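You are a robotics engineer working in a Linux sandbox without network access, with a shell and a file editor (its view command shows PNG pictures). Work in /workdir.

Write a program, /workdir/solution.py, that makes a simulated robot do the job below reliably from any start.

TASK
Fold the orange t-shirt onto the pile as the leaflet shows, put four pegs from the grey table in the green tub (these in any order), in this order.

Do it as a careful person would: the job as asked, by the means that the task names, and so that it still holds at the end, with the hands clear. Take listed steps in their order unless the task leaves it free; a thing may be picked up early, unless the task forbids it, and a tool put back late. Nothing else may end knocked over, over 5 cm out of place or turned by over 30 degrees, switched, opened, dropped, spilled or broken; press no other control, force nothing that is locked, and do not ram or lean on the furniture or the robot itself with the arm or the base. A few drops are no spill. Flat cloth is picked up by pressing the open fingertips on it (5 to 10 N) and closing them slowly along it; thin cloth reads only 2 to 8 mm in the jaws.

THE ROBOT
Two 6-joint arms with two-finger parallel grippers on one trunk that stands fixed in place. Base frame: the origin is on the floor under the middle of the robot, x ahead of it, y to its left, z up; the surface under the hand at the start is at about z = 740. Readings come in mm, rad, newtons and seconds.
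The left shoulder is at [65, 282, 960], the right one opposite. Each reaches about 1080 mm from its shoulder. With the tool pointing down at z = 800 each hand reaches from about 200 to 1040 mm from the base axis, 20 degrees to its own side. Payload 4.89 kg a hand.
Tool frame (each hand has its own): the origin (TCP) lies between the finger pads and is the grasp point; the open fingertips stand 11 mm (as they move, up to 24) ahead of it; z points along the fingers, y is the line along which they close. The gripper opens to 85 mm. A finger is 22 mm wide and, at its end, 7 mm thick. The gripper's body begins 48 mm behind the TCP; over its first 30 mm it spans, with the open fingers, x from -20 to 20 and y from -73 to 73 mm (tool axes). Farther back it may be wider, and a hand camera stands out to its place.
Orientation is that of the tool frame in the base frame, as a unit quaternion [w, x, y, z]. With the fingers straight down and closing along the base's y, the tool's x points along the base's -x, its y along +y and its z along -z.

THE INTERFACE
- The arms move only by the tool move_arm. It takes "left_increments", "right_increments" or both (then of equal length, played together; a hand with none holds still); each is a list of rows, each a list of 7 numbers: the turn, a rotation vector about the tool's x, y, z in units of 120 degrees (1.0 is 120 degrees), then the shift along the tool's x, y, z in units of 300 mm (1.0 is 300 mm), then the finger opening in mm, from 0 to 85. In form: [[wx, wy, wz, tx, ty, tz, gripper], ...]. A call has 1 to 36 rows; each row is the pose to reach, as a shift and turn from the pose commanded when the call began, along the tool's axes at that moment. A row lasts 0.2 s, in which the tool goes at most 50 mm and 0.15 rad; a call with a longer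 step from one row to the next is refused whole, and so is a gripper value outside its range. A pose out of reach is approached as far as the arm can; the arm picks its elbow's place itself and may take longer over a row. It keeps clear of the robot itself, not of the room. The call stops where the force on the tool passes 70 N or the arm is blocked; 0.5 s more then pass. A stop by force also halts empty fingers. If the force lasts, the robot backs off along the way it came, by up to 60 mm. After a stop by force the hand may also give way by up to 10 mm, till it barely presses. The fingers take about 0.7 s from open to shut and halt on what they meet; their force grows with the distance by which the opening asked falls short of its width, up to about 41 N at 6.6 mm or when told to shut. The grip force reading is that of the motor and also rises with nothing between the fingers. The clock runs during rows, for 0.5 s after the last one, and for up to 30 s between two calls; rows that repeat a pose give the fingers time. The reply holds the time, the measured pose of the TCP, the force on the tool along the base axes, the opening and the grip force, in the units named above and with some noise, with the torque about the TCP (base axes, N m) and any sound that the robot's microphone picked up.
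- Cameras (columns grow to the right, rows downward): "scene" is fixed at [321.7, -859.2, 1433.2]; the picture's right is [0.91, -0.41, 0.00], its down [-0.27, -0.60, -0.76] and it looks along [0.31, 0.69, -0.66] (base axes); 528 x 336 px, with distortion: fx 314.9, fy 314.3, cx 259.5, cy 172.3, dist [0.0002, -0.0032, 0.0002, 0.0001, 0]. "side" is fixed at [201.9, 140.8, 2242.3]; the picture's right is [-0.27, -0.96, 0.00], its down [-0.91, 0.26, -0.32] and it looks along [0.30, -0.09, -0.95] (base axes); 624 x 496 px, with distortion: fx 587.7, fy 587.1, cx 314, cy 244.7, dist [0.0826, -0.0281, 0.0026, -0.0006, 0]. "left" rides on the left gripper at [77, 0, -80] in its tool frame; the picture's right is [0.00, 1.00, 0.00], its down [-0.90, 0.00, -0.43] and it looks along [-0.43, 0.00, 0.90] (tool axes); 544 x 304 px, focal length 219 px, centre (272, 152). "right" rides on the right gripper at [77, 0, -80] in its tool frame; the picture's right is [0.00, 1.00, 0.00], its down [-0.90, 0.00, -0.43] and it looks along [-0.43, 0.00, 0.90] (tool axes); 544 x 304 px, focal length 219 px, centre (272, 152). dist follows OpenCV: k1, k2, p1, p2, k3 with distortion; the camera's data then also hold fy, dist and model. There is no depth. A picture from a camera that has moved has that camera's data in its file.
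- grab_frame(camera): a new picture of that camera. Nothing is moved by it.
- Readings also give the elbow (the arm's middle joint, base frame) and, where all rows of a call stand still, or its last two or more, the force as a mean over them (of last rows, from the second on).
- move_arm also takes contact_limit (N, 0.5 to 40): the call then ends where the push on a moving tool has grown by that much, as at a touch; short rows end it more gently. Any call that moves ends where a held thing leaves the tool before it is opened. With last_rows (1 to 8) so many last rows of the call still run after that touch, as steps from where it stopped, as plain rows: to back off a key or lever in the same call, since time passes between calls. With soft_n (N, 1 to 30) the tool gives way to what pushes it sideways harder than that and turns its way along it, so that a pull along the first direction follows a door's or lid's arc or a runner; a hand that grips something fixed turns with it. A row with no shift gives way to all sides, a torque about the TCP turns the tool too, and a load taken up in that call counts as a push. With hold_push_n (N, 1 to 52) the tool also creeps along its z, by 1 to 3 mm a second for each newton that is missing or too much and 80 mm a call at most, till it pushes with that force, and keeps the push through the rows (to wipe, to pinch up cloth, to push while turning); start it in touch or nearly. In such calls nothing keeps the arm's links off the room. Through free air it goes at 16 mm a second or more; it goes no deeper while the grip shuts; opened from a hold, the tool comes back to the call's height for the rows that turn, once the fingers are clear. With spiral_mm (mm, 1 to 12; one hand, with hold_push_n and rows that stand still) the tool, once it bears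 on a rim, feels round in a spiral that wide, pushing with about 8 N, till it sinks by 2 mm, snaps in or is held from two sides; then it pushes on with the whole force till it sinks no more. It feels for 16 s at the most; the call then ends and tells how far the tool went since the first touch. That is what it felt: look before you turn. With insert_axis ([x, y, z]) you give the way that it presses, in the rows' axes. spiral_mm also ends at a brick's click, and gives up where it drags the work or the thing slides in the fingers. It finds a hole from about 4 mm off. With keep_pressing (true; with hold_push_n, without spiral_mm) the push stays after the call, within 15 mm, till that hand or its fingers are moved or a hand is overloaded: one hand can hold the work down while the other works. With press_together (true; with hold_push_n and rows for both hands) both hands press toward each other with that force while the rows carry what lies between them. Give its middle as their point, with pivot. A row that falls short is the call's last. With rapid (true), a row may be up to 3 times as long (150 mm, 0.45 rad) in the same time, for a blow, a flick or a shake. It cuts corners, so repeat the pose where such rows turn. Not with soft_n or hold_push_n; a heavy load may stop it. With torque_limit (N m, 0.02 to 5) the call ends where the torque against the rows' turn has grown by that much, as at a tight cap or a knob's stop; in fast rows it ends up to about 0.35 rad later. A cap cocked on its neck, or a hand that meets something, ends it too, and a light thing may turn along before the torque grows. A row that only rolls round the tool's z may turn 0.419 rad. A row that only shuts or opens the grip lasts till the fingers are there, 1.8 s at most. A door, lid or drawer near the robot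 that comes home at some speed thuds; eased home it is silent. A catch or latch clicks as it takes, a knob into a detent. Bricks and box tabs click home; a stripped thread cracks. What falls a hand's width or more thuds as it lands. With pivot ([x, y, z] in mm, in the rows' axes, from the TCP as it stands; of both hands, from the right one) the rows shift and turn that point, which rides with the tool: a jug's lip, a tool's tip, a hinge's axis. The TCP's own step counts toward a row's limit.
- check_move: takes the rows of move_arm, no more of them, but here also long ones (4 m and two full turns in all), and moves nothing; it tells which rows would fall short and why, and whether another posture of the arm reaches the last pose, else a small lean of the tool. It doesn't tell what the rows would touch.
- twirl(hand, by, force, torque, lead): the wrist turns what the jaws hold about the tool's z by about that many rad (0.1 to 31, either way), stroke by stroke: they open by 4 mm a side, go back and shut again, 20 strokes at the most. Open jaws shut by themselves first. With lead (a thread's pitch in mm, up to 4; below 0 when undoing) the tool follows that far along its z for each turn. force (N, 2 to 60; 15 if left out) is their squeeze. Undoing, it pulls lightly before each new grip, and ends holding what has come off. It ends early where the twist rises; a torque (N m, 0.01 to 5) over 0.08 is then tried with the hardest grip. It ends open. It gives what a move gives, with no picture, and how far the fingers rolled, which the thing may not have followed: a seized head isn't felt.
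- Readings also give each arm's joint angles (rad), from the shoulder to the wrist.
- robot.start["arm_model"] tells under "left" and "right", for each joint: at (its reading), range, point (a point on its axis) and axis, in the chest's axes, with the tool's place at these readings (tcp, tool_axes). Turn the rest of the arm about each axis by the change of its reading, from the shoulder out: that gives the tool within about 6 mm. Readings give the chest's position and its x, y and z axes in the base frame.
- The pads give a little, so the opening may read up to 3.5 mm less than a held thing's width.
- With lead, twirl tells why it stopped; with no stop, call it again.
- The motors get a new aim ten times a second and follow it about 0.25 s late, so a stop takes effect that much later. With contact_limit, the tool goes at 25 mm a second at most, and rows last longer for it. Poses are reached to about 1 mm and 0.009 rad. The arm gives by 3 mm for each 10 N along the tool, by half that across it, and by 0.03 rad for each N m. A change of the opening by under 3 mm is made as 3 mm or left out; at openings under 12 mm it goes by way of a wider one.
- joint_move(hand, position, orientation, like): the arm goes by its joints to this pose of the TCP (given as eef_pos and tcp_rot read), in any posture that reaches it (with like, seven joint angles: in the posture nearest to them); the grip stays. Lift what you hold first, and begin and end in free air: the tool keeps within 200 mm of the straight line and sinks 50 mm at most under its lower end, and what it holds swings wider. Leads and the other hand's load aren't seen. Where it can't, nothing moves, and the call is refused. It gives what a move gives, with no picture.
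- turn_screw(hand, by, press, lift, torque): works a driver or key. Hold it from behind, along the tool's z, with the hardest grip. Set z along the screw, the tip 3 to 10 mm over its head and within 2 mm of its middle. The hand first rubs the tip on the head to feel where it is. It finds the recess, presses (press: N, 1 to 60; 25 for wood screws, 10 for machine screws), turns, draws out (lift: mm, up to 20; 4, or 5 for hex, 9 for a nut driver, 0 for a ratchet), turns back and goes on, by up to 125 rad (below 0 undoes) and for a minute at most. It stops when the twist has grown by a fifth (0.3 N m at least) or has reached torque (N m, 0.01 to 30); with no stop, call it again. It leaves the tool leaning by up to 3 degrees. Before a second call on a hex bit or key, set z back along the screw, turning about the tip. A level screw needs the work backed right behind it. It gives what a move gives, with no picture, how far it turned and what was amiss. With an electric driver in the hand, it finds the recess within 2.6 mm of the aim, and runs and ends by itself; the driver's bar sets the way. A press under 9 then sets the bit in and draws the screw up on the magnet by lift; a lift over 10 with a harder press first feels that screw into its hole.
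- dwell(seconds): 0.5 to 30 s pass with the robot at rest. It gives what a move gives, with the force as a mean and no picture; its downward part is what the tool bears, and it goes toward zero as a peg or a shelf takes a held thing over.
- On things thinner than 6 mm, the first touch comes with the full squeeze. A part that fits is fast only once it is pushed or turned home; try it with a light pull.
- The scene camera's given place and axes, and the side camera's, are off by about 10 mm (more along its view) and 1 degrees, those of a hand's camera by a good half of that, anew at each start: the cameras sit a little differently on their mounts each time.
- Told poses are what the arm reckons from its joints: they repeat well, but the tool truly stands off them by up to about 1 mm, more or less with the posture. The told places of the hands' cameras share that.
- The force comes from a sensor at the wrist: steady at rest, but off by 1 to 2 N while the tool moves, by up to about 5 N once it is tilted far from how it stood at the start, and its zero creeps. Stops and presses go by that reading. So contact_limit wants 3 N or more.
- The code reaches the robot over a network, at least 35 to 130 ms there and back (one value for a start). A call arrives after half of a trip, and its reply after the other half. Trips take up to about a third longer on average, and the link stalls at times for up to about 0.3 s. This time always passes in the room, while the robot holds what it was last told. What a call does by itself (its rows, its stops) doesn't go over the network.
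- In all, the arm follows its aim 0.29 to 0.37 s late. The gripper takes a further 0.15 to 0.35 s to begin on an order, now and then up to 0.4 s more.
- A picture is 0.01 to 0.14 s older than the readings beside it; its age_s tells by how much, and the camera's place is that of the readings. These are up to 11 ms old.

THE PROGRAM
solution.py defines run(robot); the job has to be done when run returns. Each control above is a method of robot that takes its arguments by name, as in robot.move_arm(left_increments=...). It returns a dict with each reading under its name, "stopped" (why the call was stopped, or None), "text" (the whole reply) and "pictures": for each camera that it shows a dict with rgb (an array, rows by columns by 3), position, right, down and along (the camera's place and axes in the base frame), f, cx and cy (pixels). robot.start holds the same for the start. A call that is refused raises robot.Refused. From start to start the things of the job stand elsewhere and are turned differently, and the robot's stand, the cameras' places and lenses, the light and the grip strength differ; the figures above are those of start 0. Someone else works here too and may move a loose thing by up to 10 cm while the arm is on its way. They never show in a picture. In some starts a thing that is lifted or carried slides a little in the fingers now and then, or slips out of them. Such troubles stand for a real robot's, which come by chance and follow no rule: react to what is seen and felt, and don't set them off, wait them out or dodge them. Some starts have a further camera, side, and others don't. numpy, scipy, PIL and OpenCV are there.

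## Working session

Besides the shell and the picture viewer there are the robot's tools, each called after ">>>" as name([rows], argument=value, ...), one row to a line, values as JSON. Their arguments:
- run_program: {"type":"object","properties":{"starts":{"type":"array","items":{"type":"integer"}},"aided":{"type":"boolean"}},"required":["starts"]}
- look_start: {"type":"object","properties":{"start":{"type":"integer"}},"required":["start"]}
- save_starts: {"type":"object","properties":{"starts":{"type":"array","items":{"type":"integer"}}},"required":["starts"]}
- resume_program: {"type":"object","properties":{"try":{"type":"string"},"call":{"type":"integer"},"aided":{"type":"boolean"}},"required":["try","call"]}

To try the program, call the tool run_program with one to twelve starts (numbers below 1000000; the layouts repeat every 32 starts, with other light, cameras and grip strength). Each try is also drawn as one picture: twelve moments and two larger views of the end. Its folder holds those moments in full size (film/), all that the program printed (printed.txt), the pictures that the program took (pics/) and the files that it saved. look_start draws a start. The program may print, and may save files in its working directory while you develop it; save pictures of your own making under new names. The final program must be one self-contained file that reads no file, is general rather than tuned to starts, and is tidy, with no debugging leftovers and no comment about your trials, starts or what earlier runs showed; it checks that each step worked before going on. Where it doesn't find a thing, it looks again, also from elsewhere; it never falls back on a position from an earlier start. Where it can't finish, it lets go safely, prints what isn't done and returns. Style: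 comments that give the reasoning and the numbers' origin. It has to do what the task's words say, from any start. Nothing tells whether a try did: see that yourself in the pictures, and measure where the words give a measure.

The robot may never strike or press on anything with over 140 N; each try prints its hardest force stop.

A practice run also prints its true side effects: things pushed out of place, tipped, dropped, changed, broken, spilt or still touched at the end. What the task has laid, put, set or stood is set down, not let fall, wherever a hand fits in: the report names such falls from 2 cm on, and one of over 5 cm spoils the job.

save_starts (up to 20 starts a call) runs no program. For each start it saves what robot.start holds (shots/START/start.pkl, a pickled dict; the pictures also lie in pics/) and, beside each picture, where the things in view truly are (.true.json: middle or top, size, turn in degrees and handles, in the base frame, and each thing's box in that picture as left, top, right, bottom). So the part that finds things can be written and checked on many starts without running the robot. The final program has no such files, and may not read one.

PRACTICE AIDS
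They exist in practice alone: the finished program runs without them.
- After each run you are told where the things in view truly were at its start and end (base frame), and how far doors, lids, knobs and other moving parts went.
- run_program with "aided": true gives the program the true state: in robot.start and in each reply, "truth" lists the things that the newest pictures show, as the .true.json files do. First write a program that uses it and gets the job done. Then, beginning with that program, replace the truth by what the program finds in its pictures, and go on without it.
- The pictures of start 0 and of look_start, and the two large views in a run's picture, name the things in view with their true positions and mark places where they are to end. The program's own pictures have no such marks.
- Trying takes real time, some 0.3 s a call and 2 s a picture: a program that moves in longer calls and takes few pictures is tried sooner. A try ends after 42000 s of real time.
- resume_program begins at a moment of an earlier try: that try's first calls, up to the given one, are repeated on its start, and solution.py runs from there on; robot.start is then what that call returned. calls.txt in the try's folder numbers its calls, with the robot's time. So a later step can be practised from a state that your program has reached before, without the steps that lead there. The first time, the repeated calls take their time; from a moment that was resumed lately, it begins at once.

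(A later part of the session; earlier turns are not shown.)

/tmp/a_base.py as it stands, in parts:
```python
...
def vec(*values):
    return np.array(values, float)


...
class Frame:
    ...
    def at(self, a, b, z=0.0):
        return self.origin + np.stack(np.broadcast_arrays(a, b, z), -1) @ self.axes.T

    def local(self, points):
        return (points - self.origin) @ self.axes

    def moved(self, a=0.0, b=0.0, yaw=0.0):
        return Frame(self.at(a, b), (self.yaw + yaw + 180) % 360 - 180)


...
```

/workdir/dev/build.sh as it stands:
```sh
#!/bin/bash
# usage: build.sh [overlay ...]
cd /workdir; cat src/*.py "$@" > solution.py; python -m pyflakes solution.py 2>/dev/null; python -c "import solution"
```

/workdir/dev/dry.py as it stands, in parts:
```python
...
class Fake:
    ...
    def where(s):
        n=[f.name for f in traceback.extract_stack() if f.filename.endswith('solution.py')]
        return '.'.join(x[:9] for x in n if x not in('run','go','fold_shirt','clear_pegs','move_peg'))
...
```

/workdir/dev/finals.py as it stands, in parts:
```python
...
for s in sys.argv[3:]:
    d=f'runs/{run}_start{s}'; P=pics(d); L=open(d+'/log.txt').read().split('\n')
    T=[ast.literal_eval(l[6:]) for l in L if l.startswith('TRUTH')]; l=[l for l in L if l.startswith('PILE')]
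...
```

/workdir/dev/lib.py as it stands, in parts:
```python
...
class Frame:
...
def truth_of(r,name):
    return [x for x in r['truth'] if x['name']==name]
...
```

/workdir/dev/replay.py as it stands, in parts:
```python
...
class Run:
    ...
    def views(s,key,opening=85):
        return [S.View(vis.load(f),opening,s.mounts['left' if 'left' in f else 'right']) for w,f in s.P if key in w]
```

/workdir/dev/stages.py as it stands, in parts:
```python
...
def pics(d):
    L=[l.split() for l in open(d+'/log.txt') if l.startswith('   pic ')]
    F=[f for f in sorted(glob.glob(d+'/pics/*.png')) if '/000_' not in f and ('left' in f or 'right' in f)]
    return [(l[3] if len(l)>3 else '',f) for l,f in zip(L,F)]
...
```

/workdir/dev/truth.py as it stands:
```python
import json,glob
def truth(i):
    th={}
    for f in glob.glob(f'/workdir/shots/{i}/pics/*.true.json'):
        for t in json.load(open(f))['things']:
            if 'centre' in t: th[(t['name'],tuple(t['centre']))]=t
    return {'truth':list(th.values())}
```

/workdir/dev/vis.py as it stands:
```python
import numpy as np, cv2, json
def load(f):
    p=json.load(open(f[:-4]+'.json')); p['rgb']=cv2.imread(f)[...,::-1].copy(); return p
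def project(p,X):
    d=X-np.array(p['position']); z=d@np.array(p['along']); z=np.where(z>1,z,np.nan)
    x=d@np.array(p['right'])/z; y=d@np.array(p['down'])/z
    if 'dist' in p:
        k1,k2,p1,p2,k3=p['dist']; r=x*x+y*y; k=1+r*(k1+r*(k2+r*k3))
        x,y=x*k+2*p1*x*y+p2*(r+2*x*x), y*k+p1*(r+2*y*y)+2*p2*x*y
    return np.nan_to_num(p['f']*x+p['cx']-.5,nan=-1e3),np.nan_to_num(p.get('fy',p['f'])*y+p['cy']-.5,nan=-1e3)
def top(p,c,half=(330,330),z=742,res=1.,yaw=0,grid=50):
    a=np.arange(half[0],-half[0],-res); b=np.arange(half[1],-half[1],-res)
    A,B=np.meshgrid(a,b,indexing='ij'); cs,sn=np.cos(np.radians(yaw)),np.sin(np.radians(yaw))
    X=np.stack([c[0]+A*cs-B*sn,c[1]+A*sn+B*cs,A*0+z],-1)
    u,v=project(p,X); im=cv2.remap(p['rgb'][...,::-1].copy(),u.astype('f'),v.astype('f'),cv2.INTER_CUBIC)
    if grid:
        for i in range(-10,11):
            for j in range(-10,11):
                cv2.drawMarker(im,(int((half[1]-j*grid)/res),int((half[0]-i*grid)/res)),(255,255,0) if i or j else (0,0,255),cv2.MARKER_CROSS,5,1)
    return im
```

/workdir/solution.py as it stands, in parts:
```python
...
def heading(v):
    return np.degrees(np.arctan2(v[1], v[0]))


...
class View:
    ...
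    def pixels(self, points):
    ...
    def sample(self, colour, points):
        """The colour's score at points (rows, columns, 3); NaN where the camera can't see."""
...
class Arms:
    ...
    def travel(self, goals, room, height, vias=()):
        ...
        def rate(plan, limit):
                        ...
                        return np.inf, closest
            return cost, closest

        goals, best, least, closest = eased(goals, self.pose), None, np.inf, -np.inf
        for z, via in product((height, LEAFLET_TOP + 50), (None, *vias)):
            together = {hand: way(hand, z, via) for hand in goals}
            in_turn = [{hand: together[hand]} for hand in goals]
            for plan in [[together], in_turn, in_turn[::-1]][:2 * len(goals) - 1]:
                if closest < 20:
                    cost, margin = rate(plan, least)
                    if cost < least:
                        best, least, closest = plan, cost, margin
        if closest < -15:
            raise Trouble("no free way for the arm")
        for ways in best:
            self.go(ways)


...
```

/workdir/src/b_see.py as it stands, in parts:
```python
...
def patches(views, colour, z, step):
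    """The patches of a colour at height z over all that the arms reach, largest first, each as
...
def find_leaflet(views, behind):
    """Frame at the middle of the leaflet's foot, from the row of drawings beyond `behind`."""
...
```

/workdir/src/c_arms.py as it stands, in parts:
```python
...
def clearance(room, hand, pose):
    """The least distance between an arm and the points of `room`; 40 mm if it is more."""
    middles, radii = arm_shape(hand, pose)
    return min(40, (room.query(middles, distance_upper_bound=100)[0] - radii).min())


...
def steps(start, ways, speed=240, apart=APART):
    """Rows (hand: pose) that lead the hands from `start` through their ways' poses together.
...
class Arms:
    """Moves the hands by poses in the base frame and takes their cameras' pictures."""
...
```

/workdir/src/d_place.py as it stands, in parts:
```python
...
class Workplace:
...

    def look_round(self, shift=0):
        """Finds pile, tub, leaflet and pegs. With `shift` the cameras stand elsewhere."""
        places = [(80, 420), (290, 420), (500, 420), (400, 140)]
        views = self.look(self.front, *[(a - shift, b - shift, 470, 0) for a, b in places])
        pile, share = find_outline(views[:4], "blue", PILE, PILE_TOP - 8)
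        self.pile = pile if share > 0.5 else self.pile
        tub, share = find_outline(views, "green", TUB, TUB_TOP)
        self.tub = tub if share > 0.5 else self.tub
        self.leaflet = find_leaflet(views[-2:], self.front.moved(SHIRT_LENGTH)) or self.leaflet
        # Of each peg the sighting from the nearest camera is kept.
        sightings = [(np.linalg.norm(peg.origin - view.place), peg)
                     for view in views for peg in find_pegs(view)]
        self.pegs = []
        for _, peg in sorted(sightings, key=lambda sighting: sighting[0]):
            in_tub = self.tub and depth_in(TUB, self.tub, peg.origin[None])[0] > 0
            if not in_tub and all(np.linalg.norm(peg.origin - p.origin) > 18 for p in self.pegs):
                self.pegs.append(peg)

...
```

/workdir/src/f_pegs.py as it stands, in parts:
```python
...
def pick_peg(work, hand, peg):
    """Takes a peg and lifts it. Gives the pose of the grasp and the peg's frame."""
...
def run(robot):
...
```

View /workdir/runs/016_start6/film.png

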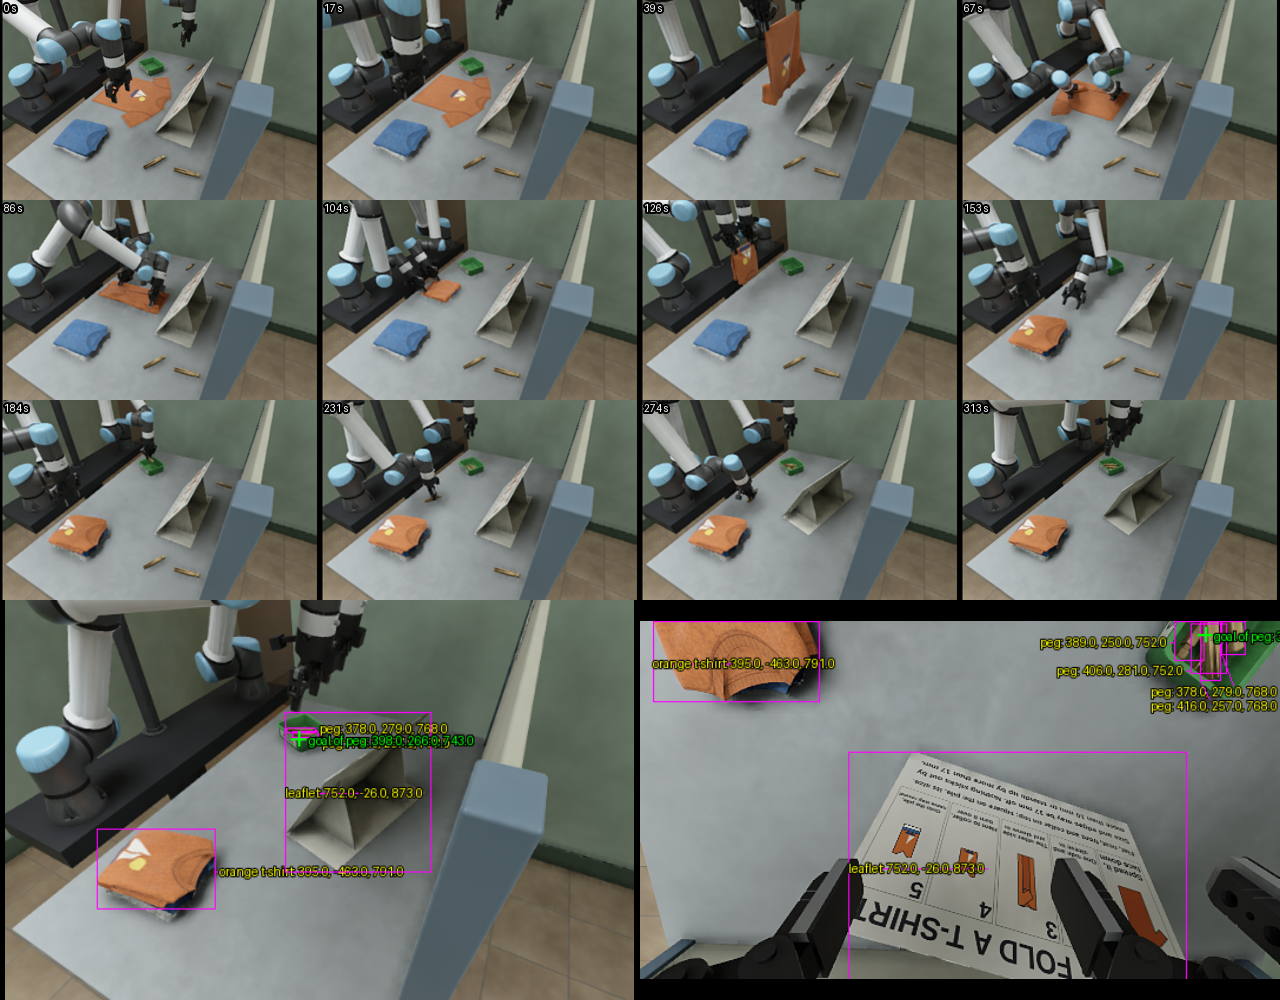

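```bash
cd /workdir; cat dev/replay.py; cat > /tmp/l.py <<'E'
import sys; sys.path[:0]=['/workdir','/workdir/dev']
from replay import *
for s in sys.argv[1:]:
    R=Run(f'runs/016_start{s}')
    print(s,[k for k in dir(R) if not k.startswith('_')]); break
E
python /tmp/l.py 18
```

```text
import sys; sys.path[:0]=['/workdir','/workdir/dev']
import solution as S, vis, numpy as np
from stages import pics
class Run:
    def __init__(s,d):
        s.P=pics(d); f=[(('left' if 'left' in f else 'right'),S.View(vis.load(f),85)) for w,f in s.P if w.startswith('find_shirt')]
        sh,_=S.find_outline([v for _,v in f[-8:-6]],'orange',S.SHIRT,1.5); s.shirt,s.mounts=S.calibrate(f[-6:],sh); s.front=s.shirt.moved(433,0,180)
    def views(s,key,opening=85):
        return [S.View(vis.load(f),opening,s.mounts['left' if 'left' in f else 'right']) for w,f in s.P if key in w]
18 ['P', 'front', 'mounts', 'shirt', 'views']
```

```bash
cd /workdir; cat > /tmp/l.py <<'E'
import sys; sys.path[:0]=['/workdir','/workdir/dev']
from replay import *
for s in sys.argv[1:]:
    R=Run(f'runs/016_start{s}'); V=R.views('look_round'); out=[]
    for k in range(0,len(V),8):
        l=S.find_leaflet(V[k+6:k+8],R.front.moved(433))
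        n=len([p for p in S.patches(V[k+6:k+8],'orange',165,2) if R.front.moved(433).local(p)[:,0].min()>0])
        out.append(None if l is None else (l.at(98,0)[:2].round().tolist(),round(l.yaw-90,1),n))
    print(s,out[:4])
E
python /tmp/l.py 18 6 26 31 1 2 24 4 12 23 11 15
```

```text
18 [([1036.0, -26.0], np.float64(-87.2), 6), ([1036.0, -27.0], np.float64(-86.9), 6), None]
6 [([808.0, -68.0], np.float64(-89.5), 5), ([808.0, -68.0], np.float64(-89.2), 5), ([755.0, -26.0], np.float64(-106.9), 5)]
26 [([1098.0, -116.0], np.float64(-87.8), 4), ([1097.0, -116.0], np.float64(-87.6), 4), None]
31 [([1054.0, 70.0], np.float64(-98.3), 5), ([1054.0, 70.0], np.float64(-98.3), 5), ([1046.0, 51.0], np.float64(-94.0), 5)]
1 [([894.0, -140.0], np.float64(-98.6), 5), ([895.0, -140.0], np.float64(-98.4), 5), ([900.0, -100.0], np.float64(-98.7), 4)]
2 [([895.0, -63.0], np.float64(-82.9), 4), ([895.0, -62.0], np.float64(-82.8), 4), ([890.0, -22.0], np.float64(-83.1), 4)]
24 [([1144.0, 209.0], np.float64(-104.1), 6), ([1144.0, 209.0], np.float64(-104.2), 6), ([1133.0, 184.0], np.float64(-100.4), 5)]
4 [([1043.0, 50.0], np.float64(-90.4), 6), ([1043.0, 50.0], np.float64(-90.2), 6), ([1035.0, 13.0], np.float64(-83.3), 5)]
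12 [([1073.0, 67.0], np.float64(-91.3), 5), ([1074.0, 67.0], np.float64(-91.1), 5), ([1073.0, 58.0], np.float64(-89.5), 5)]
23 [([1088.0, 106.0], np.float64(-84.6), 5), ([1088.0, 106.0], np.float64(-84.2), 5), ([1091.0, 112.0], np.float64(-85.8), 5), ([1088.0, 106.0], np.float64(-84.3), 5)]
11 [([834.0, -286.0], np.float64(-82.6), 5)]
15 [([1072.0, 34.0], np.float64(-80.3), 4)]
```

```bash
cd /workdir; grep -n "" runs/016_start18/calls.txt | sed -n '140,150p' | cut -c1-400; cat > /tmp/l.py <<'E'
import sys; sys.path[:0]=['/workdir','/workdir/dev']
from replay import *
import pickle
L={}
for s in sys.argv[1:]:
    R=Run(f'runs/016_start{s}'); V=R.views('look_round')
    l=S.find_leaflet(V[6:8],R.front.moved(433)); L[int(s)]=(*l.origin[:2],l.yaw)
pickle.dump(L,open('dev/leaf.pkl','wb'))
E
python /tmp/l.py 18 6 26 31 1 2 24 4 12 23 11 15
cat > /tmp/d.py <<'E'
import sys; sys.path[:0]=['/workdir','/workdir/dev']
from dry import *
g=S.Arms.go
def go(self,ways,*a,**k):
    w=f.where()
    if 'pass_on.carry' in w or ('pass_on.pick_peg.travel' in w): print(w,[(p.tip-vec(0,0,740)).round().astype(int).tolist() for p in list(ways.values())[0]], min(S.clearance(f.room,*it) for r in S.steps(self.pose,ways) for it in r.items()))
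    g(self,ways,*a,**k)
S.Arms.go=go
for i in (18,6,4):
    f=Fake(i); S.run(f); print(f.log['room'])
E
dev/build.sh; python /tmp/d.py
```

```text
140:140 254.3 s move_arm
141:141 256.5 s move_arm
142:142 257.6 s move_arm
143:143 260.8 s move_arm
144:144 260.8 s grab_frame
145:145 263.3 s move_arm
146:146 263.4 s grab_frame
147:147 265.9 s move_arm
148:148 266.0 s grab_frame
149:149 267.0 s move_arm
150:150 269.9 s move_arm
The shirt's edges (near, far, right, left) are off the pile's by [ 1. -1.  1.  1.] mm.
pass_on.pick_peg.travel.travel [[609, -364, 220], [833, -385, 165], [1058, -406, 110], [1058, -406, 66]] 40
pass_on.carry_peg.travel [[1076, -395, 315], [816, -246, 315], [556, -97, 315], [556, -97, 26]] 40
pass_on.pick_peg.travel.travel [[609, -364, 220], [747, -472, 165], [886, -581, 110], [886, -581, 76]] 40
pass_on.carry_peg.travel [[887, -581, 80], [834, -272, 80], [564, -86, 80], [564, -86, 15]] 40
The shirt is on the pile and the pegs are in the tub.
(7, 'put_in_tu.set_down')
The shirt's edges (near, far, right, left) are off the pile's by [ 0. -1.  1.  0.] mm.
pass_on.pick_peg.travel.travel [[398, -429, 220], [597, -424, 165], [795, -418, 110], [795, -418, 76]] 40
pass_on.carry_peg.travel [[795, -417, 80], [575, -284, 80], [356, -151, 80], [356, -151, 15]] 40
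pass_on.pick_peg.travel.travel [[398, -429, 220], [650, -418, 165], [903, -407, 110], [903, -407, 76]] 40
pass_on.carry_peg.travel [[912, -405, 80], [458, -197, 80], [359, -165, 80], [359, -165, 18]] 33.551023158367116
The shirt is on the pile and the pegs are in the tub.
(-2, 'attempt.turn_face.spread.release')
The shirt's edges (near, far, right, left) are off the pile's by [ 0. -1.  1.  0.] mm.
pass_on.pick_peg.travel.travel [[606, 434, 110], [805, 389, 110], [1004, 343, 110], [1004, 343, 77]] 29.785362610579405
pass_on.carry_peg.travel [[1013, 350, 80], [499, -39, 80], [565, -136, 80], [565, -136, 20]] 31.720292490424825
pass_on.pick_peg.travel.travel [[609, -414, 220], [747, -350, 165], [886, -287, 110], [886, -287, 76]] 40
pass_on.carry_peg.travel [[884, -288, 80], [724, -212, 80], [564, -136, 80], [564, -136, 15]] 40
pass_on.pick_peg.travel.travel [[609, -414, 220], [660, -521, 165], [712, -628, 110], [712, -628, 76]] 40
pass_on.carry_peg.travel [[713, -628, 315], [638, -382, 315], [564, -136, 315], [564, -136, 15]] 40
The shirt is on the pile and the pegs are in the tub.
(7, 'put_in_tu.set_down')
```

```bash
cd /workdir; python - <<'E'
import sys; sys.path[:0]=['/workdir','/workdir/dev']
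from stages import *
P=pics('runs/016_start18'); ims=[]
for k in (53,54,55,56,57,59,60,61):
    im=cv2.imread(P[k-1][1]); cv2.putText(im,str(k)+P[k-1][1][-10:],(5,20),0,.6,(0,0,255),2); ims.append(im)
ims.append(cv2.resize(cv2.imread('runs/016_start18/film/09_226s.png'),(544,304)))
cv2.imwrite('/tmp/a.png',np.vstack([np.hstack(ims[i:i+3]) for i in (0,3,6)]))
E
```

```text
(no output)
```

View /tmp/a.png

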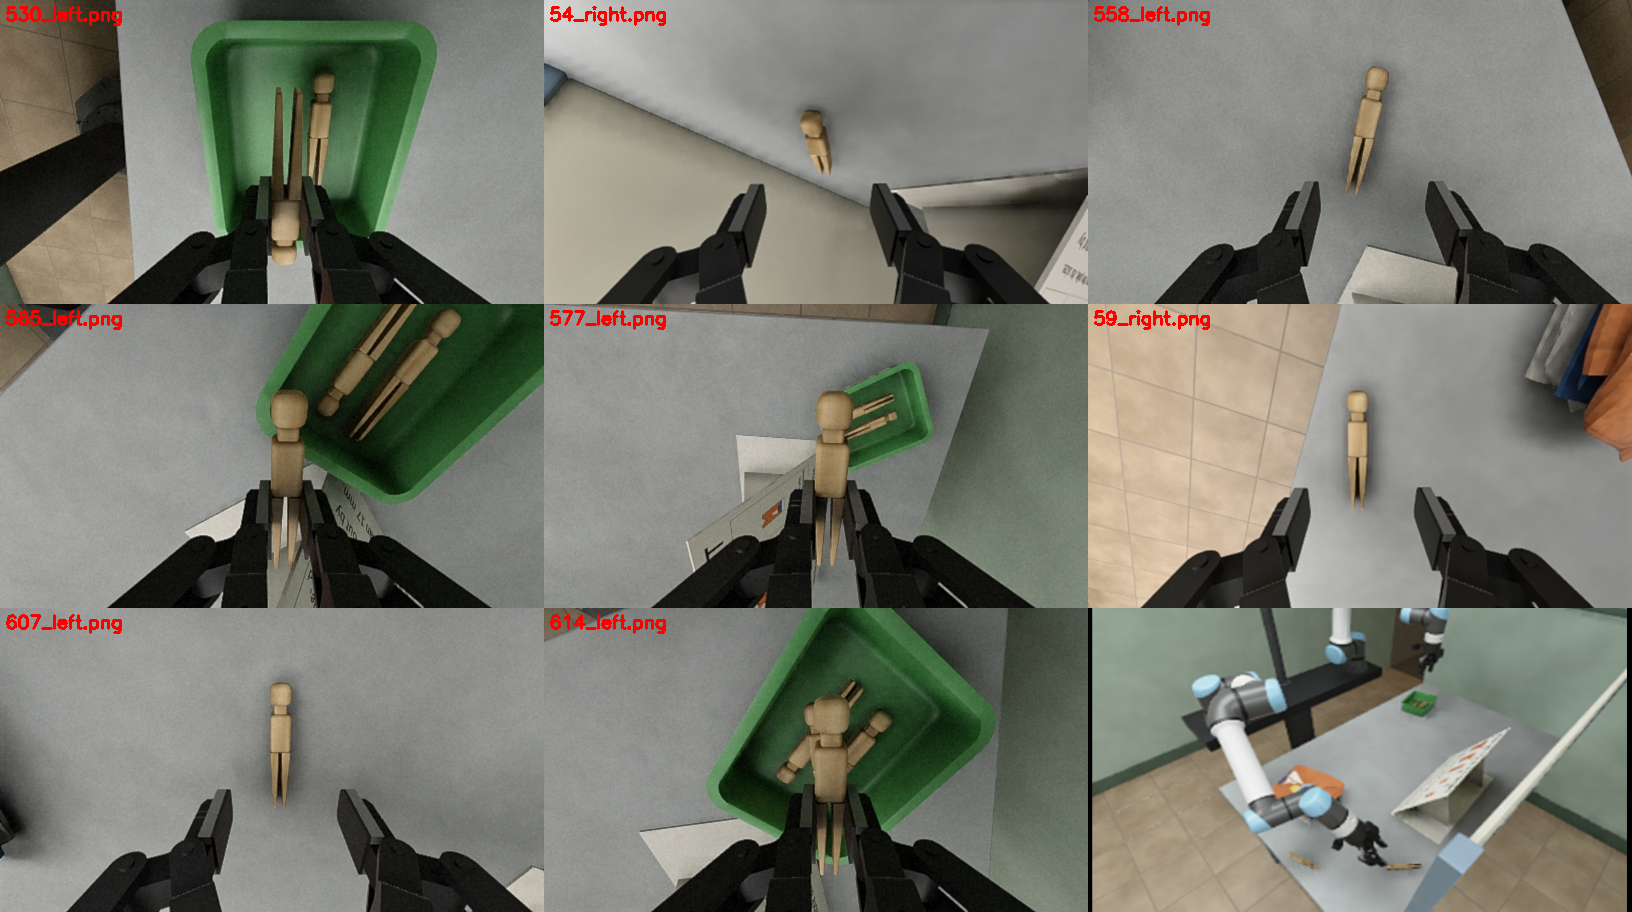

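```bash
cd /workdir; cat > /tmp/d.py <<'E'
import sys; sys.path[:0]=['/workdir','/workdir/dev']
from dry import *
import inspect
src=inspect.getsource(S.Arms.travel); import textwrap
src=textwrap.dedent(src).replace("cost, margin = rate(plan, least)","cost, margin = rate(plan, np.inf); DBG(z,via,cost,margin)").replace("if closest < 20:","if True:")
S.DBG=lambda *a:None
ns=S.__dict__; exec(src,ns); tr=ns['travel']; t0=S.Arms.travel
def travel(self,*a):
    if 'pass_on.carry' in f.where():
        L=[]; S.DBG=lambda z,via,c,m:L.append((round(c),round(m),z,None if via is None else via[:2].round().tolist())); tr(self,*a); print(sorted(L,key=lambda l:l[0])[:12]); print([l for l in L if l[1]>-16 and l[2]==80])
    else: t0(self,*a)
S.Arms.travel=travel
f=Fake(18); S.run(f)
E
python /tmp/d.py; grep -n "def carry_peg" -A8 runs/016_start18/solution.py | head -12; grep -n "def _go\b\|def _go(" -A3 runs/016_start18/solution.py
```

```text
The shirt's edges (near, far, right, left) are off the pile's by [ 1. -1.  1.  1.] mm.
[(26, 40, 315, [834.0, -272.0]), (27, 40, 315, None), (27, 40, 315, [675.0, -280.0]), (27, 40, 315, [667.0, -130.0]), (27, 40, 315, [827.0, -122.0]), (28, 40, 315, [842.0, -422.0]), (29, 40, 315, [507.0, -139.0]), (30, 40, 315, [515.0, -289.0]), (30, 40, 315, [682.0, -430.0]), (30, 40, 315, [659.0, 19.0]), (31, 13, 80, [651.0, 169.0]), (31, 40, 315, [499.0, 11.0])]
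[(321, -15, 80, [531.0, -588.0]), (95, -11, 80, [491.0, 161.0]), (32, 20, 80, [484.0, 311.0]), (49, 8, 80, [476.0, 460.0]), (78, -5, 80, [659.0, 19.0]), (31, 13, 80, [651.0, 169.0]), (58, -3, 80, [643.0, 319.0]), (200, -9, 80, [636.0, 469.0]), (40, 8, 80, [827.0, -122.0]), (50, -1, 80, [819.0, 28.0]), (88, -6, 80, [811.0, 177.0]), (128, -8, 80, [803.0, 327.0])]
[(17, 26, 80, [834.0, -272.0]), (19, 33, 80, [827.0, -122.0]), (22, 34, 80, [819.0, 28.0]), (26, 40, 315, [675.0, -280.0]), (26, 40, 315, [850.0, -572.0]), (27, 29, 80, [811.0, 177.0]), (27, 40, 315, None), (27, 40, 315, [682.0, -430.0]), (27, 40, 315, [667.0, -130.0]), (27, 40, 315, [842.0, -422.0]), (27, 40, 315, [834.0, -272.0]), (28, 40, 315, [515.0, -289.0])]
[(212, -14, 80, None), (136, -14, 80, [531.0, -588.0]), (268, -14, 80, [523.0, -438.0]), (240, -14, 80, [515.0, -289.0]), (226, -13, 80, [507.0, -139.0]), (206, -13, 80, [499.0, 11.0]), (195, -13, 80, [491.0, 161.0]), (205, -13, 80, [484.0, 311.0]), (207, -14, 80, [690.0, -580.0]), (237, -12, 80, [682.0, -430.0]), (204, -14, 80, [675.0, -280.0]), (180, -13, 80, [667.0, -130.0]), (144, -13, 80, [659.0, 19.0]), (80, 3, 80, [651.0, 169.0]), (52, 12, 80, [643.0, 319.0]), (205, -12, 80, [850.0, -572.0]), (155, -13, 80, [842.0, -422.0]), (17, 26, 80, [834.0, -272.0]), (19, 33, 80, [827.0, -122.0]), (22, 34, 80, [819.0, 28.0]), (27, 29, 80, [811.0, 177.0])]
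The shirt is on the pile and the pegs are in the tub.
1164:def carry_peg(work, hand, goal):
1165-    """Carries low, and round the pile: a peg that slips then falls on the table, and not far."""
1166-    vias = [work.front.at(a, b) for a, b in product((60, 220, 380), range(-600, 601, 150))]
1167-    work.arms.travel({hand: goal}, work.room(block(PILE * 1.2, work.pile, 130)), 80, vias)
1168-    if work.arms.width(hand) < 9:
1169-        raise Trouble("a peg slipped from the fingers")
1170-
1171-
1172-def set_down(work, hand, pose):
1289:def _go(self, ways, *a, **o):
1290-    try:
1291-        _go0(self, ways, *a, **o)
1292-    finally:
```

```bash
cd /workdir; python - <<'E'
import sys; sys.path[:0]=['/workdir','/workdir/dev']
from stages import *
ims=[]
for s,ks in ((26,(6,7)),(2,(6,7)),(15,(6,7)),(23,(1,3,9))):
    P=[f for w,f in pics(f'runs/016_start{s}') if 'look_round' in w]
    for k in ks:
        im=cv2.imread(P[k]); cv2.putText(im,f'{s} {k}',(5,20),0,.6,(0,0,255),2); ims.append(im)
cv2.imwrite('/tmp/a.png',np.vstack([np.hstack(ims[i:i+3]) for i in (0,3,6)]))
from replay import *
for s in (26,2,15,18):
    R=Run(f'runs/016_start{s}'); V=R.views('look_round'); l=S.find_leaflet(V[6:8],R.front.moved(433))
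    for vs in (V[6:8],V[6:7],V[7:8]):
        print(s,[(l.local(p)[:,1].min().round(),l.local(p)[:,1].max().round(),l.local(p)[:,0].mean().round()) for p in sorted(S.patches(vs,'orange',165,2),key=lambda p:p[0,1]) if R.front.moved(433).local(p)[:,0].min()>0].__repr__().replace('np.float64',''))
E
```

```text
26 [((-137.0), (-109.0), (92.0)), ((-53.0), (-27.0), (102.0)), ((13.0), (52.0), (97.0)), ((99.0), (144.0), (94.0))]
26 [((75.0), (146.0), (100.0))]
26 [((-137.0), (-109.0), (92.0)), ((-53.0), (-27.0), (96.0)), ((13.0), (62.0), (99.0)), ((88.0), (129.0), (87.0))]
2 [((-176.0), (-145.0), (97.0)), ((-92.0), (-67.0), (95.0)), ((-14.0), (17.0), (96.0)), ((123.0), (192.0), (96.0))]
2 [((123.0), (191.0), (96.0))]
2 [((-176.0), (-145.0), (97.0)), ((-92.0), (-67.0), (95.0)), ((-14.0), (17.0), (96.0))]
15 [((-132.0), (-109.0), (99.0)), ((-51.0), (-30.0), (91.0)), ((22.0), (50.0), (97.0)), ((102.0), (152.0), (97.0))]
15 [((-235.0), (-191.0), (106.0)), ((-149.0), (-103.0), (101.0)), ((-78.0), (-16.0), (101.0)), ((-4.0), (57.0), (101.0)), ((84.0), (152.0), (98.0))]
15 [((-216.0), (-188.0), (106.0)), ((-133.0), (-106.0), (102.0)), ((-62.0), (-10.0), (103.0)), ((5.0), (81.0), (103.0)), ((77.0), (183.0), (101.0))]
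18 [((-176.0), (-148.0), (92.0)), ((-92.0), (-71.0), (92.0)), ((-11.0), (10.0), (86.0)), ((-3.0), (23.0), (127.0)), ((60.0), (90.0), (90.0)), ((144.0), (191.0), (90.0))]
18 [((-193.0), (-137.0), (92.0)), ((-109.0), (-61.0), (91.0)), ((-31.0), (26.0), (85.0)), ((35.0), (100.0), (86.0)), ((123.0), (190.0), (91.0))]
18 [((-176.0), (-148.0), (93.0)), ((-92.0), (-69.0), (92.0)), ((-19.0), (23.0), (93.0)), ((49.0), (115.0), (94.0)), ((121.0), (218.0), (93.0))]
```

View /tmp/a.png

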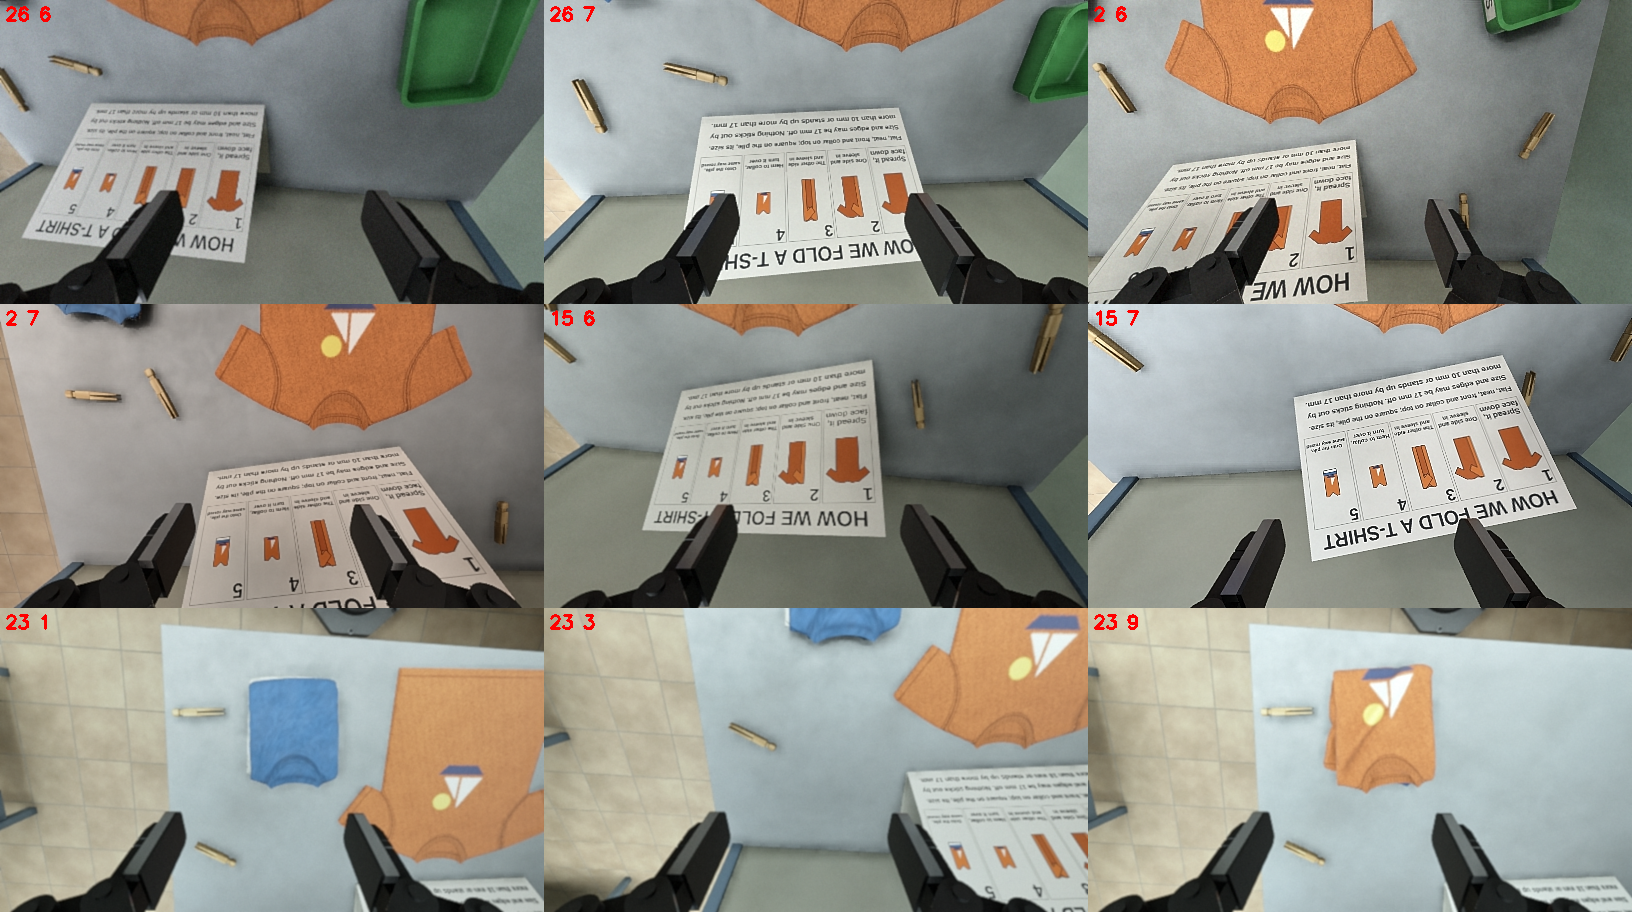

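```bash
cd /workdir; cat > /tmp/pg.py <<'E'
import sys; sys.path[:0]=['/workdir','/workdir/dev']
from replay import *
from truth import truth
import lib,glob,os
from solution import *
rows=[]
for d in sys.argv[1:]:
    if not os.path.exists(d+'/log.txt'): continue
    i=int(d.split('start')[1])%32
    try: R=Run(d)
    except Exception as e: continue
    T=[vec(*p['centre']) for p in lib.truth_of(truth(i),'peg')]
    for k,view in enumerate(R.views('look_round')[:16]):
        for patch in patches([view],"wood",8,1.5):
            spread=np.linalg.eigh(np.cov(patch.T))[1]; frame=Frame(patch.mean(0),heading(spread[:,-1])); along=frame.local(patch)[:,0]; length=np.ptp(along); w=len(patch)*2.25/length
            wood,orange=(view.sample(h,patch[None]).mean() for h in('wood','orange'))
            beside=frame.at(np.arange(-40,41,5),vec(-20,20)[:,None]); bare=((view.sample("wood",beside)<.3)&(view.sample("dark",beside)<.6)).mean()
            j=np.argmin([np.linalg.norm(t-frame.origin) for t in T]); true=np.linalg.norm(T[j]-frame.origin)<40
            rows.append((d[5:],k,true,j,length,w,wood,orange/wood,bare,*frame.origin[:2]))
import pickle; pickle.dump(rows,open('/tmp/pg.pkl','wb'))
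for r in rows:
    if '016_start23' in r[0] and r[2]: print(r[:4],np.round(r[4:],2))
print('false, right size:')
for r in rows:
    if not r[2] and 85<r[4]<135 and 5<r[5]<30: print(r[:2],np.round(r[4:],2))
E
python /tmp/pg.py runs/016_start* runs/014_start* runs/012_start* 2>&1 | grep -v Warn | cut -c1-130 | head -70
```

```text
Traceback (most recent call last):
  File "/tmp/pg.py", line 16, in <module>
    wood,orange=(view.sample(h,patch[None]).mean() for h in('wood','orange'))
    ^^^^^^^^^^^
  File "/tmp/pg.py", line 16, in <genexpr>
    wood,orange=(view.sample(h,patch[None]).mean() for h in('wood','orange'))
                 ~~~~~~~~~~~^^^^^^^^^^^^^^^
  File "/workdir/solution.py", line 179, in sample
    value = cv2.remap(self.score[colour], u.astype("f"), v.astype("f"), cv2.INTER_LINEAR,
cv2.error: OpenCV(4.12.0) /io/opencv/modules/imgproc/src/imgwarp.cpp:1713: error: (-215:Assertion failed) dst.cols < SHRT_MAX && d
```

```bash
cd /workdir; sed -i 's/^            wood,orange=/            if len(patch)>3000: continue\n            wood,orange=/' /tmp/pg.py; python /tmp/pg.py runs/016_start* runs/014_start* runs/012_start* 2>&1 | grep -v Warn | cut -c1-130 | head -70
```

```text
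('016_start23', 0, np.True_, np.int64(1)) [1.0534e+02 2.0650e+01 8.7000e-01 3.8000e-01 1.0000e+00 9.0332e+02
 4.3279e+02]
('016_start23', 0, np.True_, np.int64(3)) [1.0523e+02 1.7490e+01 8.8000e-01 3.7000e-01 7.4000e-01 7.2922e+02
 6.3886e+02]
('016_start23', 1, np.True_, np.int64(2)) [ 8.1180e+01  1.3910e+01  6.1000e-01  2.7000e-01  9.1000e-01  9.4931e+02
 -4.5929e+02]
('016_start23', 2, np.True_, np.int64(3)) [1.0288e+02 1.7100e+01 8.5000e-01 3.9000e-01 1.0000e+00 7.3175e+02
 6.3791e+02]
('016_start23', 2, np.True_, np.int64(1)) [1.0292e+02 1.5910e+01 7.8000e-01 4.1000e-01 1.0000e+00 9.0518e+02
 4.3293e+02]
('016_start23', 3, np.True_, np.int64(2)) [ 9.7960e+01  1.1690e+01  6.2000e-01  3.2000e-01  1.0000e+00  9.4847e+02
 -4.6799e+02]
('016_start23', 6, np.True_, np.int64(1)) [1.0572e+02 1.5980e+01 8.1000e-01 3.7000e-01 1.0000e+00 9.0417e+02
 4.3117e+02]
('016_start23', 8, np.True_, np.int64(1)) [1.0443e+02 1.9910e+01 8.4000e-01 3.6000e-01 1.0000e+00 9.0342e+02
 4.3208e+02]
('016_start23', 8, np.True_, np.int64(3)) [1.0252e+02 1.7120e+01 8.3000e-01 3.5000e-01 7.6000e-01 7.2948e+02
 6.3907e+02]
('016_start23', 9, np.True_, np.int64(2)) [ 8.7260e+01  1.6890e+01  7.1000e-01  3.2000e-01  9.1000e-01  9.4952e+02
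 -4.5893e+02]
('016_start23', 10, np.True_, np.int64(3)) [1.0480e+02 1.8490e+01 9.3000e-01 3.8000e-01 1.0000e+00 7.3132e+02
 6.3767e+02]
('016_start23', 10, np.True_, np.int64(1)) [1.0534e+02 1.7860e+01 8.5000e-01 3.8000e-01 1.0000e+00 9.0576e+02
 4.3239e+02]
('016_start23', 11, np.True_, np.int64(2)) [ 9.9960e+01  1.3480e+01  6.8000e-01  3.4000e-01  1.0000e+00  9.4926e+02
 -4.6733e+02]
('016_start23', 14, np.True_, np.int64(1)) [1.0571e+02 1.6350e+01 8.2000e-01 3.7000e-01 1.0000e+00 9.0401e+02
 4.3116e+02]
false, right size:
('016_start1', 1) [ 9.5610e+01  2.0280e+01  1.2600e+00  7.2000e-01  5.0000e-01  6.1935e+02
 -3.6131e+02]
('016_start1', 1) [ 8.5390e+01  2.1370e+01  5.1000e-01  3.5000e-01  0.0000e+00  4.9908e+02
 -8.3043e+02]
('016_start1', 3) [ 1.01360e+02  2.36000e+01  5.20000e-01  3.40000e-01  0.00000e+00
  7.18140e+02 -1.00132e+03]
('016_start1', 4) [ 1.3433e+02  2.5660e+01  1.3100e+00  1.0500e+00  6.5000e-01  9.6201e+02
 -2.4819e+02]
('016_start1', 4) [ 1.2294e+02  2.7710e+01  1.3400e+00  1.0900e+00  5.0000e-01  9.6962e+02
 -1.1916e+02]
('016_start1', 5) [ 1.2714e+02  1.6020e+01  1.1000e+00  8.7000e-01  5.0000e-01  7.2106e+02
 -1.6655e+02]
('016_start1', 7) [ 1.2669e+02  2.6070e+01  1.4500e+00  8.5000e-01  5.6000e-01  9.8574e+02
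 -7.6400e+01]
('016_start1', 12) [ 1.3135e+02  2.5470e+01  1.3400e+00  1.0300e+00  5.9000e-01  9.6046e+02
 -2.4686e+02]
('016_start1', 12) [ 1.1902e+02  2.7350e+01  1.3600e+00  1.0600e+00  5.0000e-01  9.6766e+02
 -1.1792e+02]
('016_start1', 15) [ 1.2653e+02  2.6760e+01  1.4500e+00  8.4000e-01  5.9000e-01  9.8701e+02
 -7.5590e+01]
('016_start11', 1) [ 123.63   24.91    0.92    0.43    0.5   189.71 -201.89]
('016_start11', 5) [ 109.86   18.02    1.36    0.97    0.91  857.56 -120.26]
('016_start11', 5) [ 8.6410e+01  1.8770e+01  1.3300e+00  8.3000e-01  9.7000e-01  8.9067e+02
 -2.1820e+02]
('016_start11', 6) [ 1.3033e+02  2.8620e+01  1.4000e+00  1.0600e+00  5.3000e-01  9.1776e+02
 -2.8219e+02]
('016_start11', 7) [ 9.0100e+01  1.0910e+01  6.0000e-01  4.4000e-01  4.1000e-01  7.9508e+02
 -9.2179e+02]
('016_start12', 5) [1.22060e+02 1.83400e+01 1.26000e+00 8.70000e-01 1.00000e+00 1.19554e+03
 2.24610e+02]
('016_start12', 5) [1.06700e+02 2.05600e+01 1.28000e+00 8.50000e-01 9.40000e-01 1.19632e+03
 9.30100e+01]
('016_start12', 7) [1.08050e+02 2.65700e+01 1.33000e+00 9.70000e-01 5.90000e-01 1.20519e+03
 1.60610e+02]
('016_start12', 9) [ 1.1436e+02  2.8230e+01  5.4000e-01  3.8000e-01  3.0000e-02  3.2741e+02
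 -3.8711e+02]
('016_start12', 11) [ 9.4880e+01  1.3160e+01  5.8000e-01  4.0000e-01  0.0000e+00  7.2187e+02
 -9.4041e+02]
('016_start12', 13) [1.22070e+02 1.82100e+01 1.27000e+00 8.60000e-01 1.00000e+00 1.19577e+03
 2.25090e+02]
('016_start12', 13) [1.07810e+02 2.04900e+01 1.29000e+00 8.40000e-01 9.40000e-01 1.19628e+03
```

```bash
cd /workdir; python - <<'E' 2>&1 | grep -v Warn
import sys; sys.path[:0]=['/workdir','/workdir/dev']
from replay import *
from solution import *
R=Run('runs/016_start23'); V=R.views('look_round'); ims=[]
for k in (1,9):
    v=V[k]; g=Frame((611,-505),0).at(np.arange(-60,60,1.)[::-1,None],np.arange(-120,120,1.)[::-1],8)
    u,w=v.pixels(g); rgb=cv2.remap(np.ascontiguousarray(v.picture['rgb'][...,::-1]),u.astype('f'),w.astype('f'),1)
    s=v.sample('wood',g); print(np.nanmax(s), np.nanpercentile(s[:,-10:],50), v.picture['rgb'][int(w[60,120]),int(u[60,120])],v.picture['rgb'][int(w[10,120]),int(u[10,120])])
    ims.append(np.hstack([rgb,cv2.applyColorMap((np.nan_to_num(s).clip(0,1)*255).astype('u1'),2)]))
    im=v.picture['rgb'].astype(float)+6; tint=im/im.mean(2,keepdims=True); grey=(np.abs(tint-1).max(2)<.13)&(im.mean(2)>70); print(np.median(im[grey],0),grey.mean())
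cv2.imwrite('/tmp/a.png',cv2.resize(np.vstack(ims),None,fx=2,fy=2))
import pickle; rows=pickle.load(open('/tmp/pg.pkl','rb'))
from collections import defaultdict
D=defaultdict(list)
for r in rows:
    if r[2] and r[1]<8: D[r[0],r[3]].append(r)
for k,v in D.items():
    ok=[r for r in v if 92<r[4]<130 and 7<r[5]<28 and r[6]>.65 and r[7]<.6 and r[8]>.6]
    if not ok or max(r[6] for r in ok)<.8: print(k[0],k[1],[' '.join(f'{x:.2f}' for x in r[4:9]) for r in v])
print('false passing w/o wood level:')
for r in rows:
    if not r[2] and 85<r[4]<135 and 5<r[5]<30 and r[7]<.6 and r[8]>.3: print(r[:2],' '.join(f'{x:.2f}' for x in r[4:]))
E
```

```text
0.48087364 0.20052913 [212 208 178] [186 201 202]
[185. 189. 177.] 0.6664086687306502
1.3280995 0.3164563 [233 227 192] [205 220 222]
[194. 204. 196.] 0.8311544601393189
016_start1 2 ['102.26 15.38 0.79 0.30 1.00', '95.31 11.24 0.72 0.38 1.00', '51.54 21.48 1.09 0.39 0.62']
016_start12 1 ['101.69 13.59 0.72 0.32 1.00', '100.25 12.05 0.67 0.32 1.00', '104.43 23.70 0.99 0.41 0.53', '72.44 17.55 0.94 0.37 0.91']
016_start15 0 ['106.16 15.58 0.78 0.32 1.00', '90.26 13.11 0.70 0.33 1.00', '58.10 24.55 0.83 0.37 0.59', '70.36 23.12 1.07 0.36 0.65']
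016_start15 1 ['103.30 12.74 0.71 0.32 1.00', '73.55 6.88 0.60 0.29 1.00']
016_start23 2 ['81.18 13.91 0.61 0.27 0.91', '97.96 11.69 0.62 0.32 1.00']
016_start24 0 ['103.11 17.22 0.79 0.31 1.00', '99.75 14.07 0.73 0.33 1.00']
016_start24 2 ['40.42 14.03 0.89 0.33 0.79', '102.30 15.04 0.80 0.33 1.00', '45.61 12.38 0.85 0.41 0.68', '105.63 24.13 0.87 0.49 0.50', '79.13 20.87 0.91 0.44 0.65']
016_start26 2 ['100.59 14.25 0.72 0.43 1.00', '102.21 15.17 0.78 0.49 1.00']
016_start26 0 ['97.50 13.13 0.74 0.42 1.00']
014_start0 2 ['70.90 21.07 1.02 0.38 0.68']
014_start1 2 ['101.51 15.32 0.79 0.30 1.00', '91.68 11.61 0.71 0.38 1.00', '46.46 20.14 1.10 0.38 0.68']
014_start19 1 ['65.69 14.49 0.68 0.31 0.97', '102.48 14.73 0.77 0.32 1.00', '103.78 12.29 0.74 0.38 1.00', '106.74 24.54 1.00 0.34 0.56']
014_start19 0 ['81.92 6.56 0.61 0.34 1.00', '78.16 15.09 0.85 0.34 0.82']
014_start24 0 ['103.06 17.09 0.79 0.31 1.00', '98.73 14.02 0.72 0.33 1.00']
014_start24 2 ['35.13 13.26 0.82 0.33 0.79', '102.60 15.22 0.80 0.33 1.00', '46.86 13.49 0.85 0.40 0.68', '104.88 24.18 0.88 0.48 0.50', '82.08 20.80 0.92 0.44 0.62']
014_start26 2 ['100.59 14.56 0.73 0.42 1.00', '102.19 15.30 0.77 0.48 1.00']
014_start26 0 ['99.34 12.93 0.73 0.41 1.00']
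012_start0 2 ['70.87 21.18 1.02 0.38 0.71', '98.95 12.28 0.80 0.38 0.53']
012_start21 2 ['103.45 16.42 0.77 0.28 1.00', '97.32 12.16 0.70 0.34 1.00']
false passing w/o wood level:
('016_start11', 1) 123.63 24.91 0.92 0.43 0.50 189.71 -201.89
('016_start11', 7) 90.10 10.91 0.60 0.44 0.41 795.08 -921.79
('016_start12', 15) 91.30 19.07 0.55 0.43 0.41 1081.09 -632.15
('016_start15', 7) 100.80 24.64 0.54 0.39 0.38 1229.27 -695.70
('016_start6', 0) 88.95 18.34 0.54 0.56 0.38 181.52 98.83
('016_start6', 8) 106.32 24.46 0.52 0.51 0.50 183.17 -94.40
('014_start11', 1) 129.89 23.94 0.93 0.42 0.50 189.81 -202.15
('014_start8', 7) 96.60 20.43 0.59 0.42 0.44 1047.81 -681.11
('014_start8', 15) 104.06 21.25 0.61 0.42 0.44 1047.04 -680.82
('012_start11', 1) 120.86 24.74 0.90 0.43 0.50 189.81 -203.42
('012_start11', 7) 100.94 12.46 0.60 0.44 0.44 789.79 -922.52
('012_start6', 0) 88.72 18.24 0.54 0.55 0.38 181.63 100.30
('012_start6', 5) 102.02 24.97 0.52 0.48 0.50 780.65 -742.87
('012_start8', 7) 94.68 19.96 0.58 0.42 0.44 1046.74 -680.86
('012_start8', 15) 99.28 20.90 0.62 0.42 0.44 1047.92 -680.17
```

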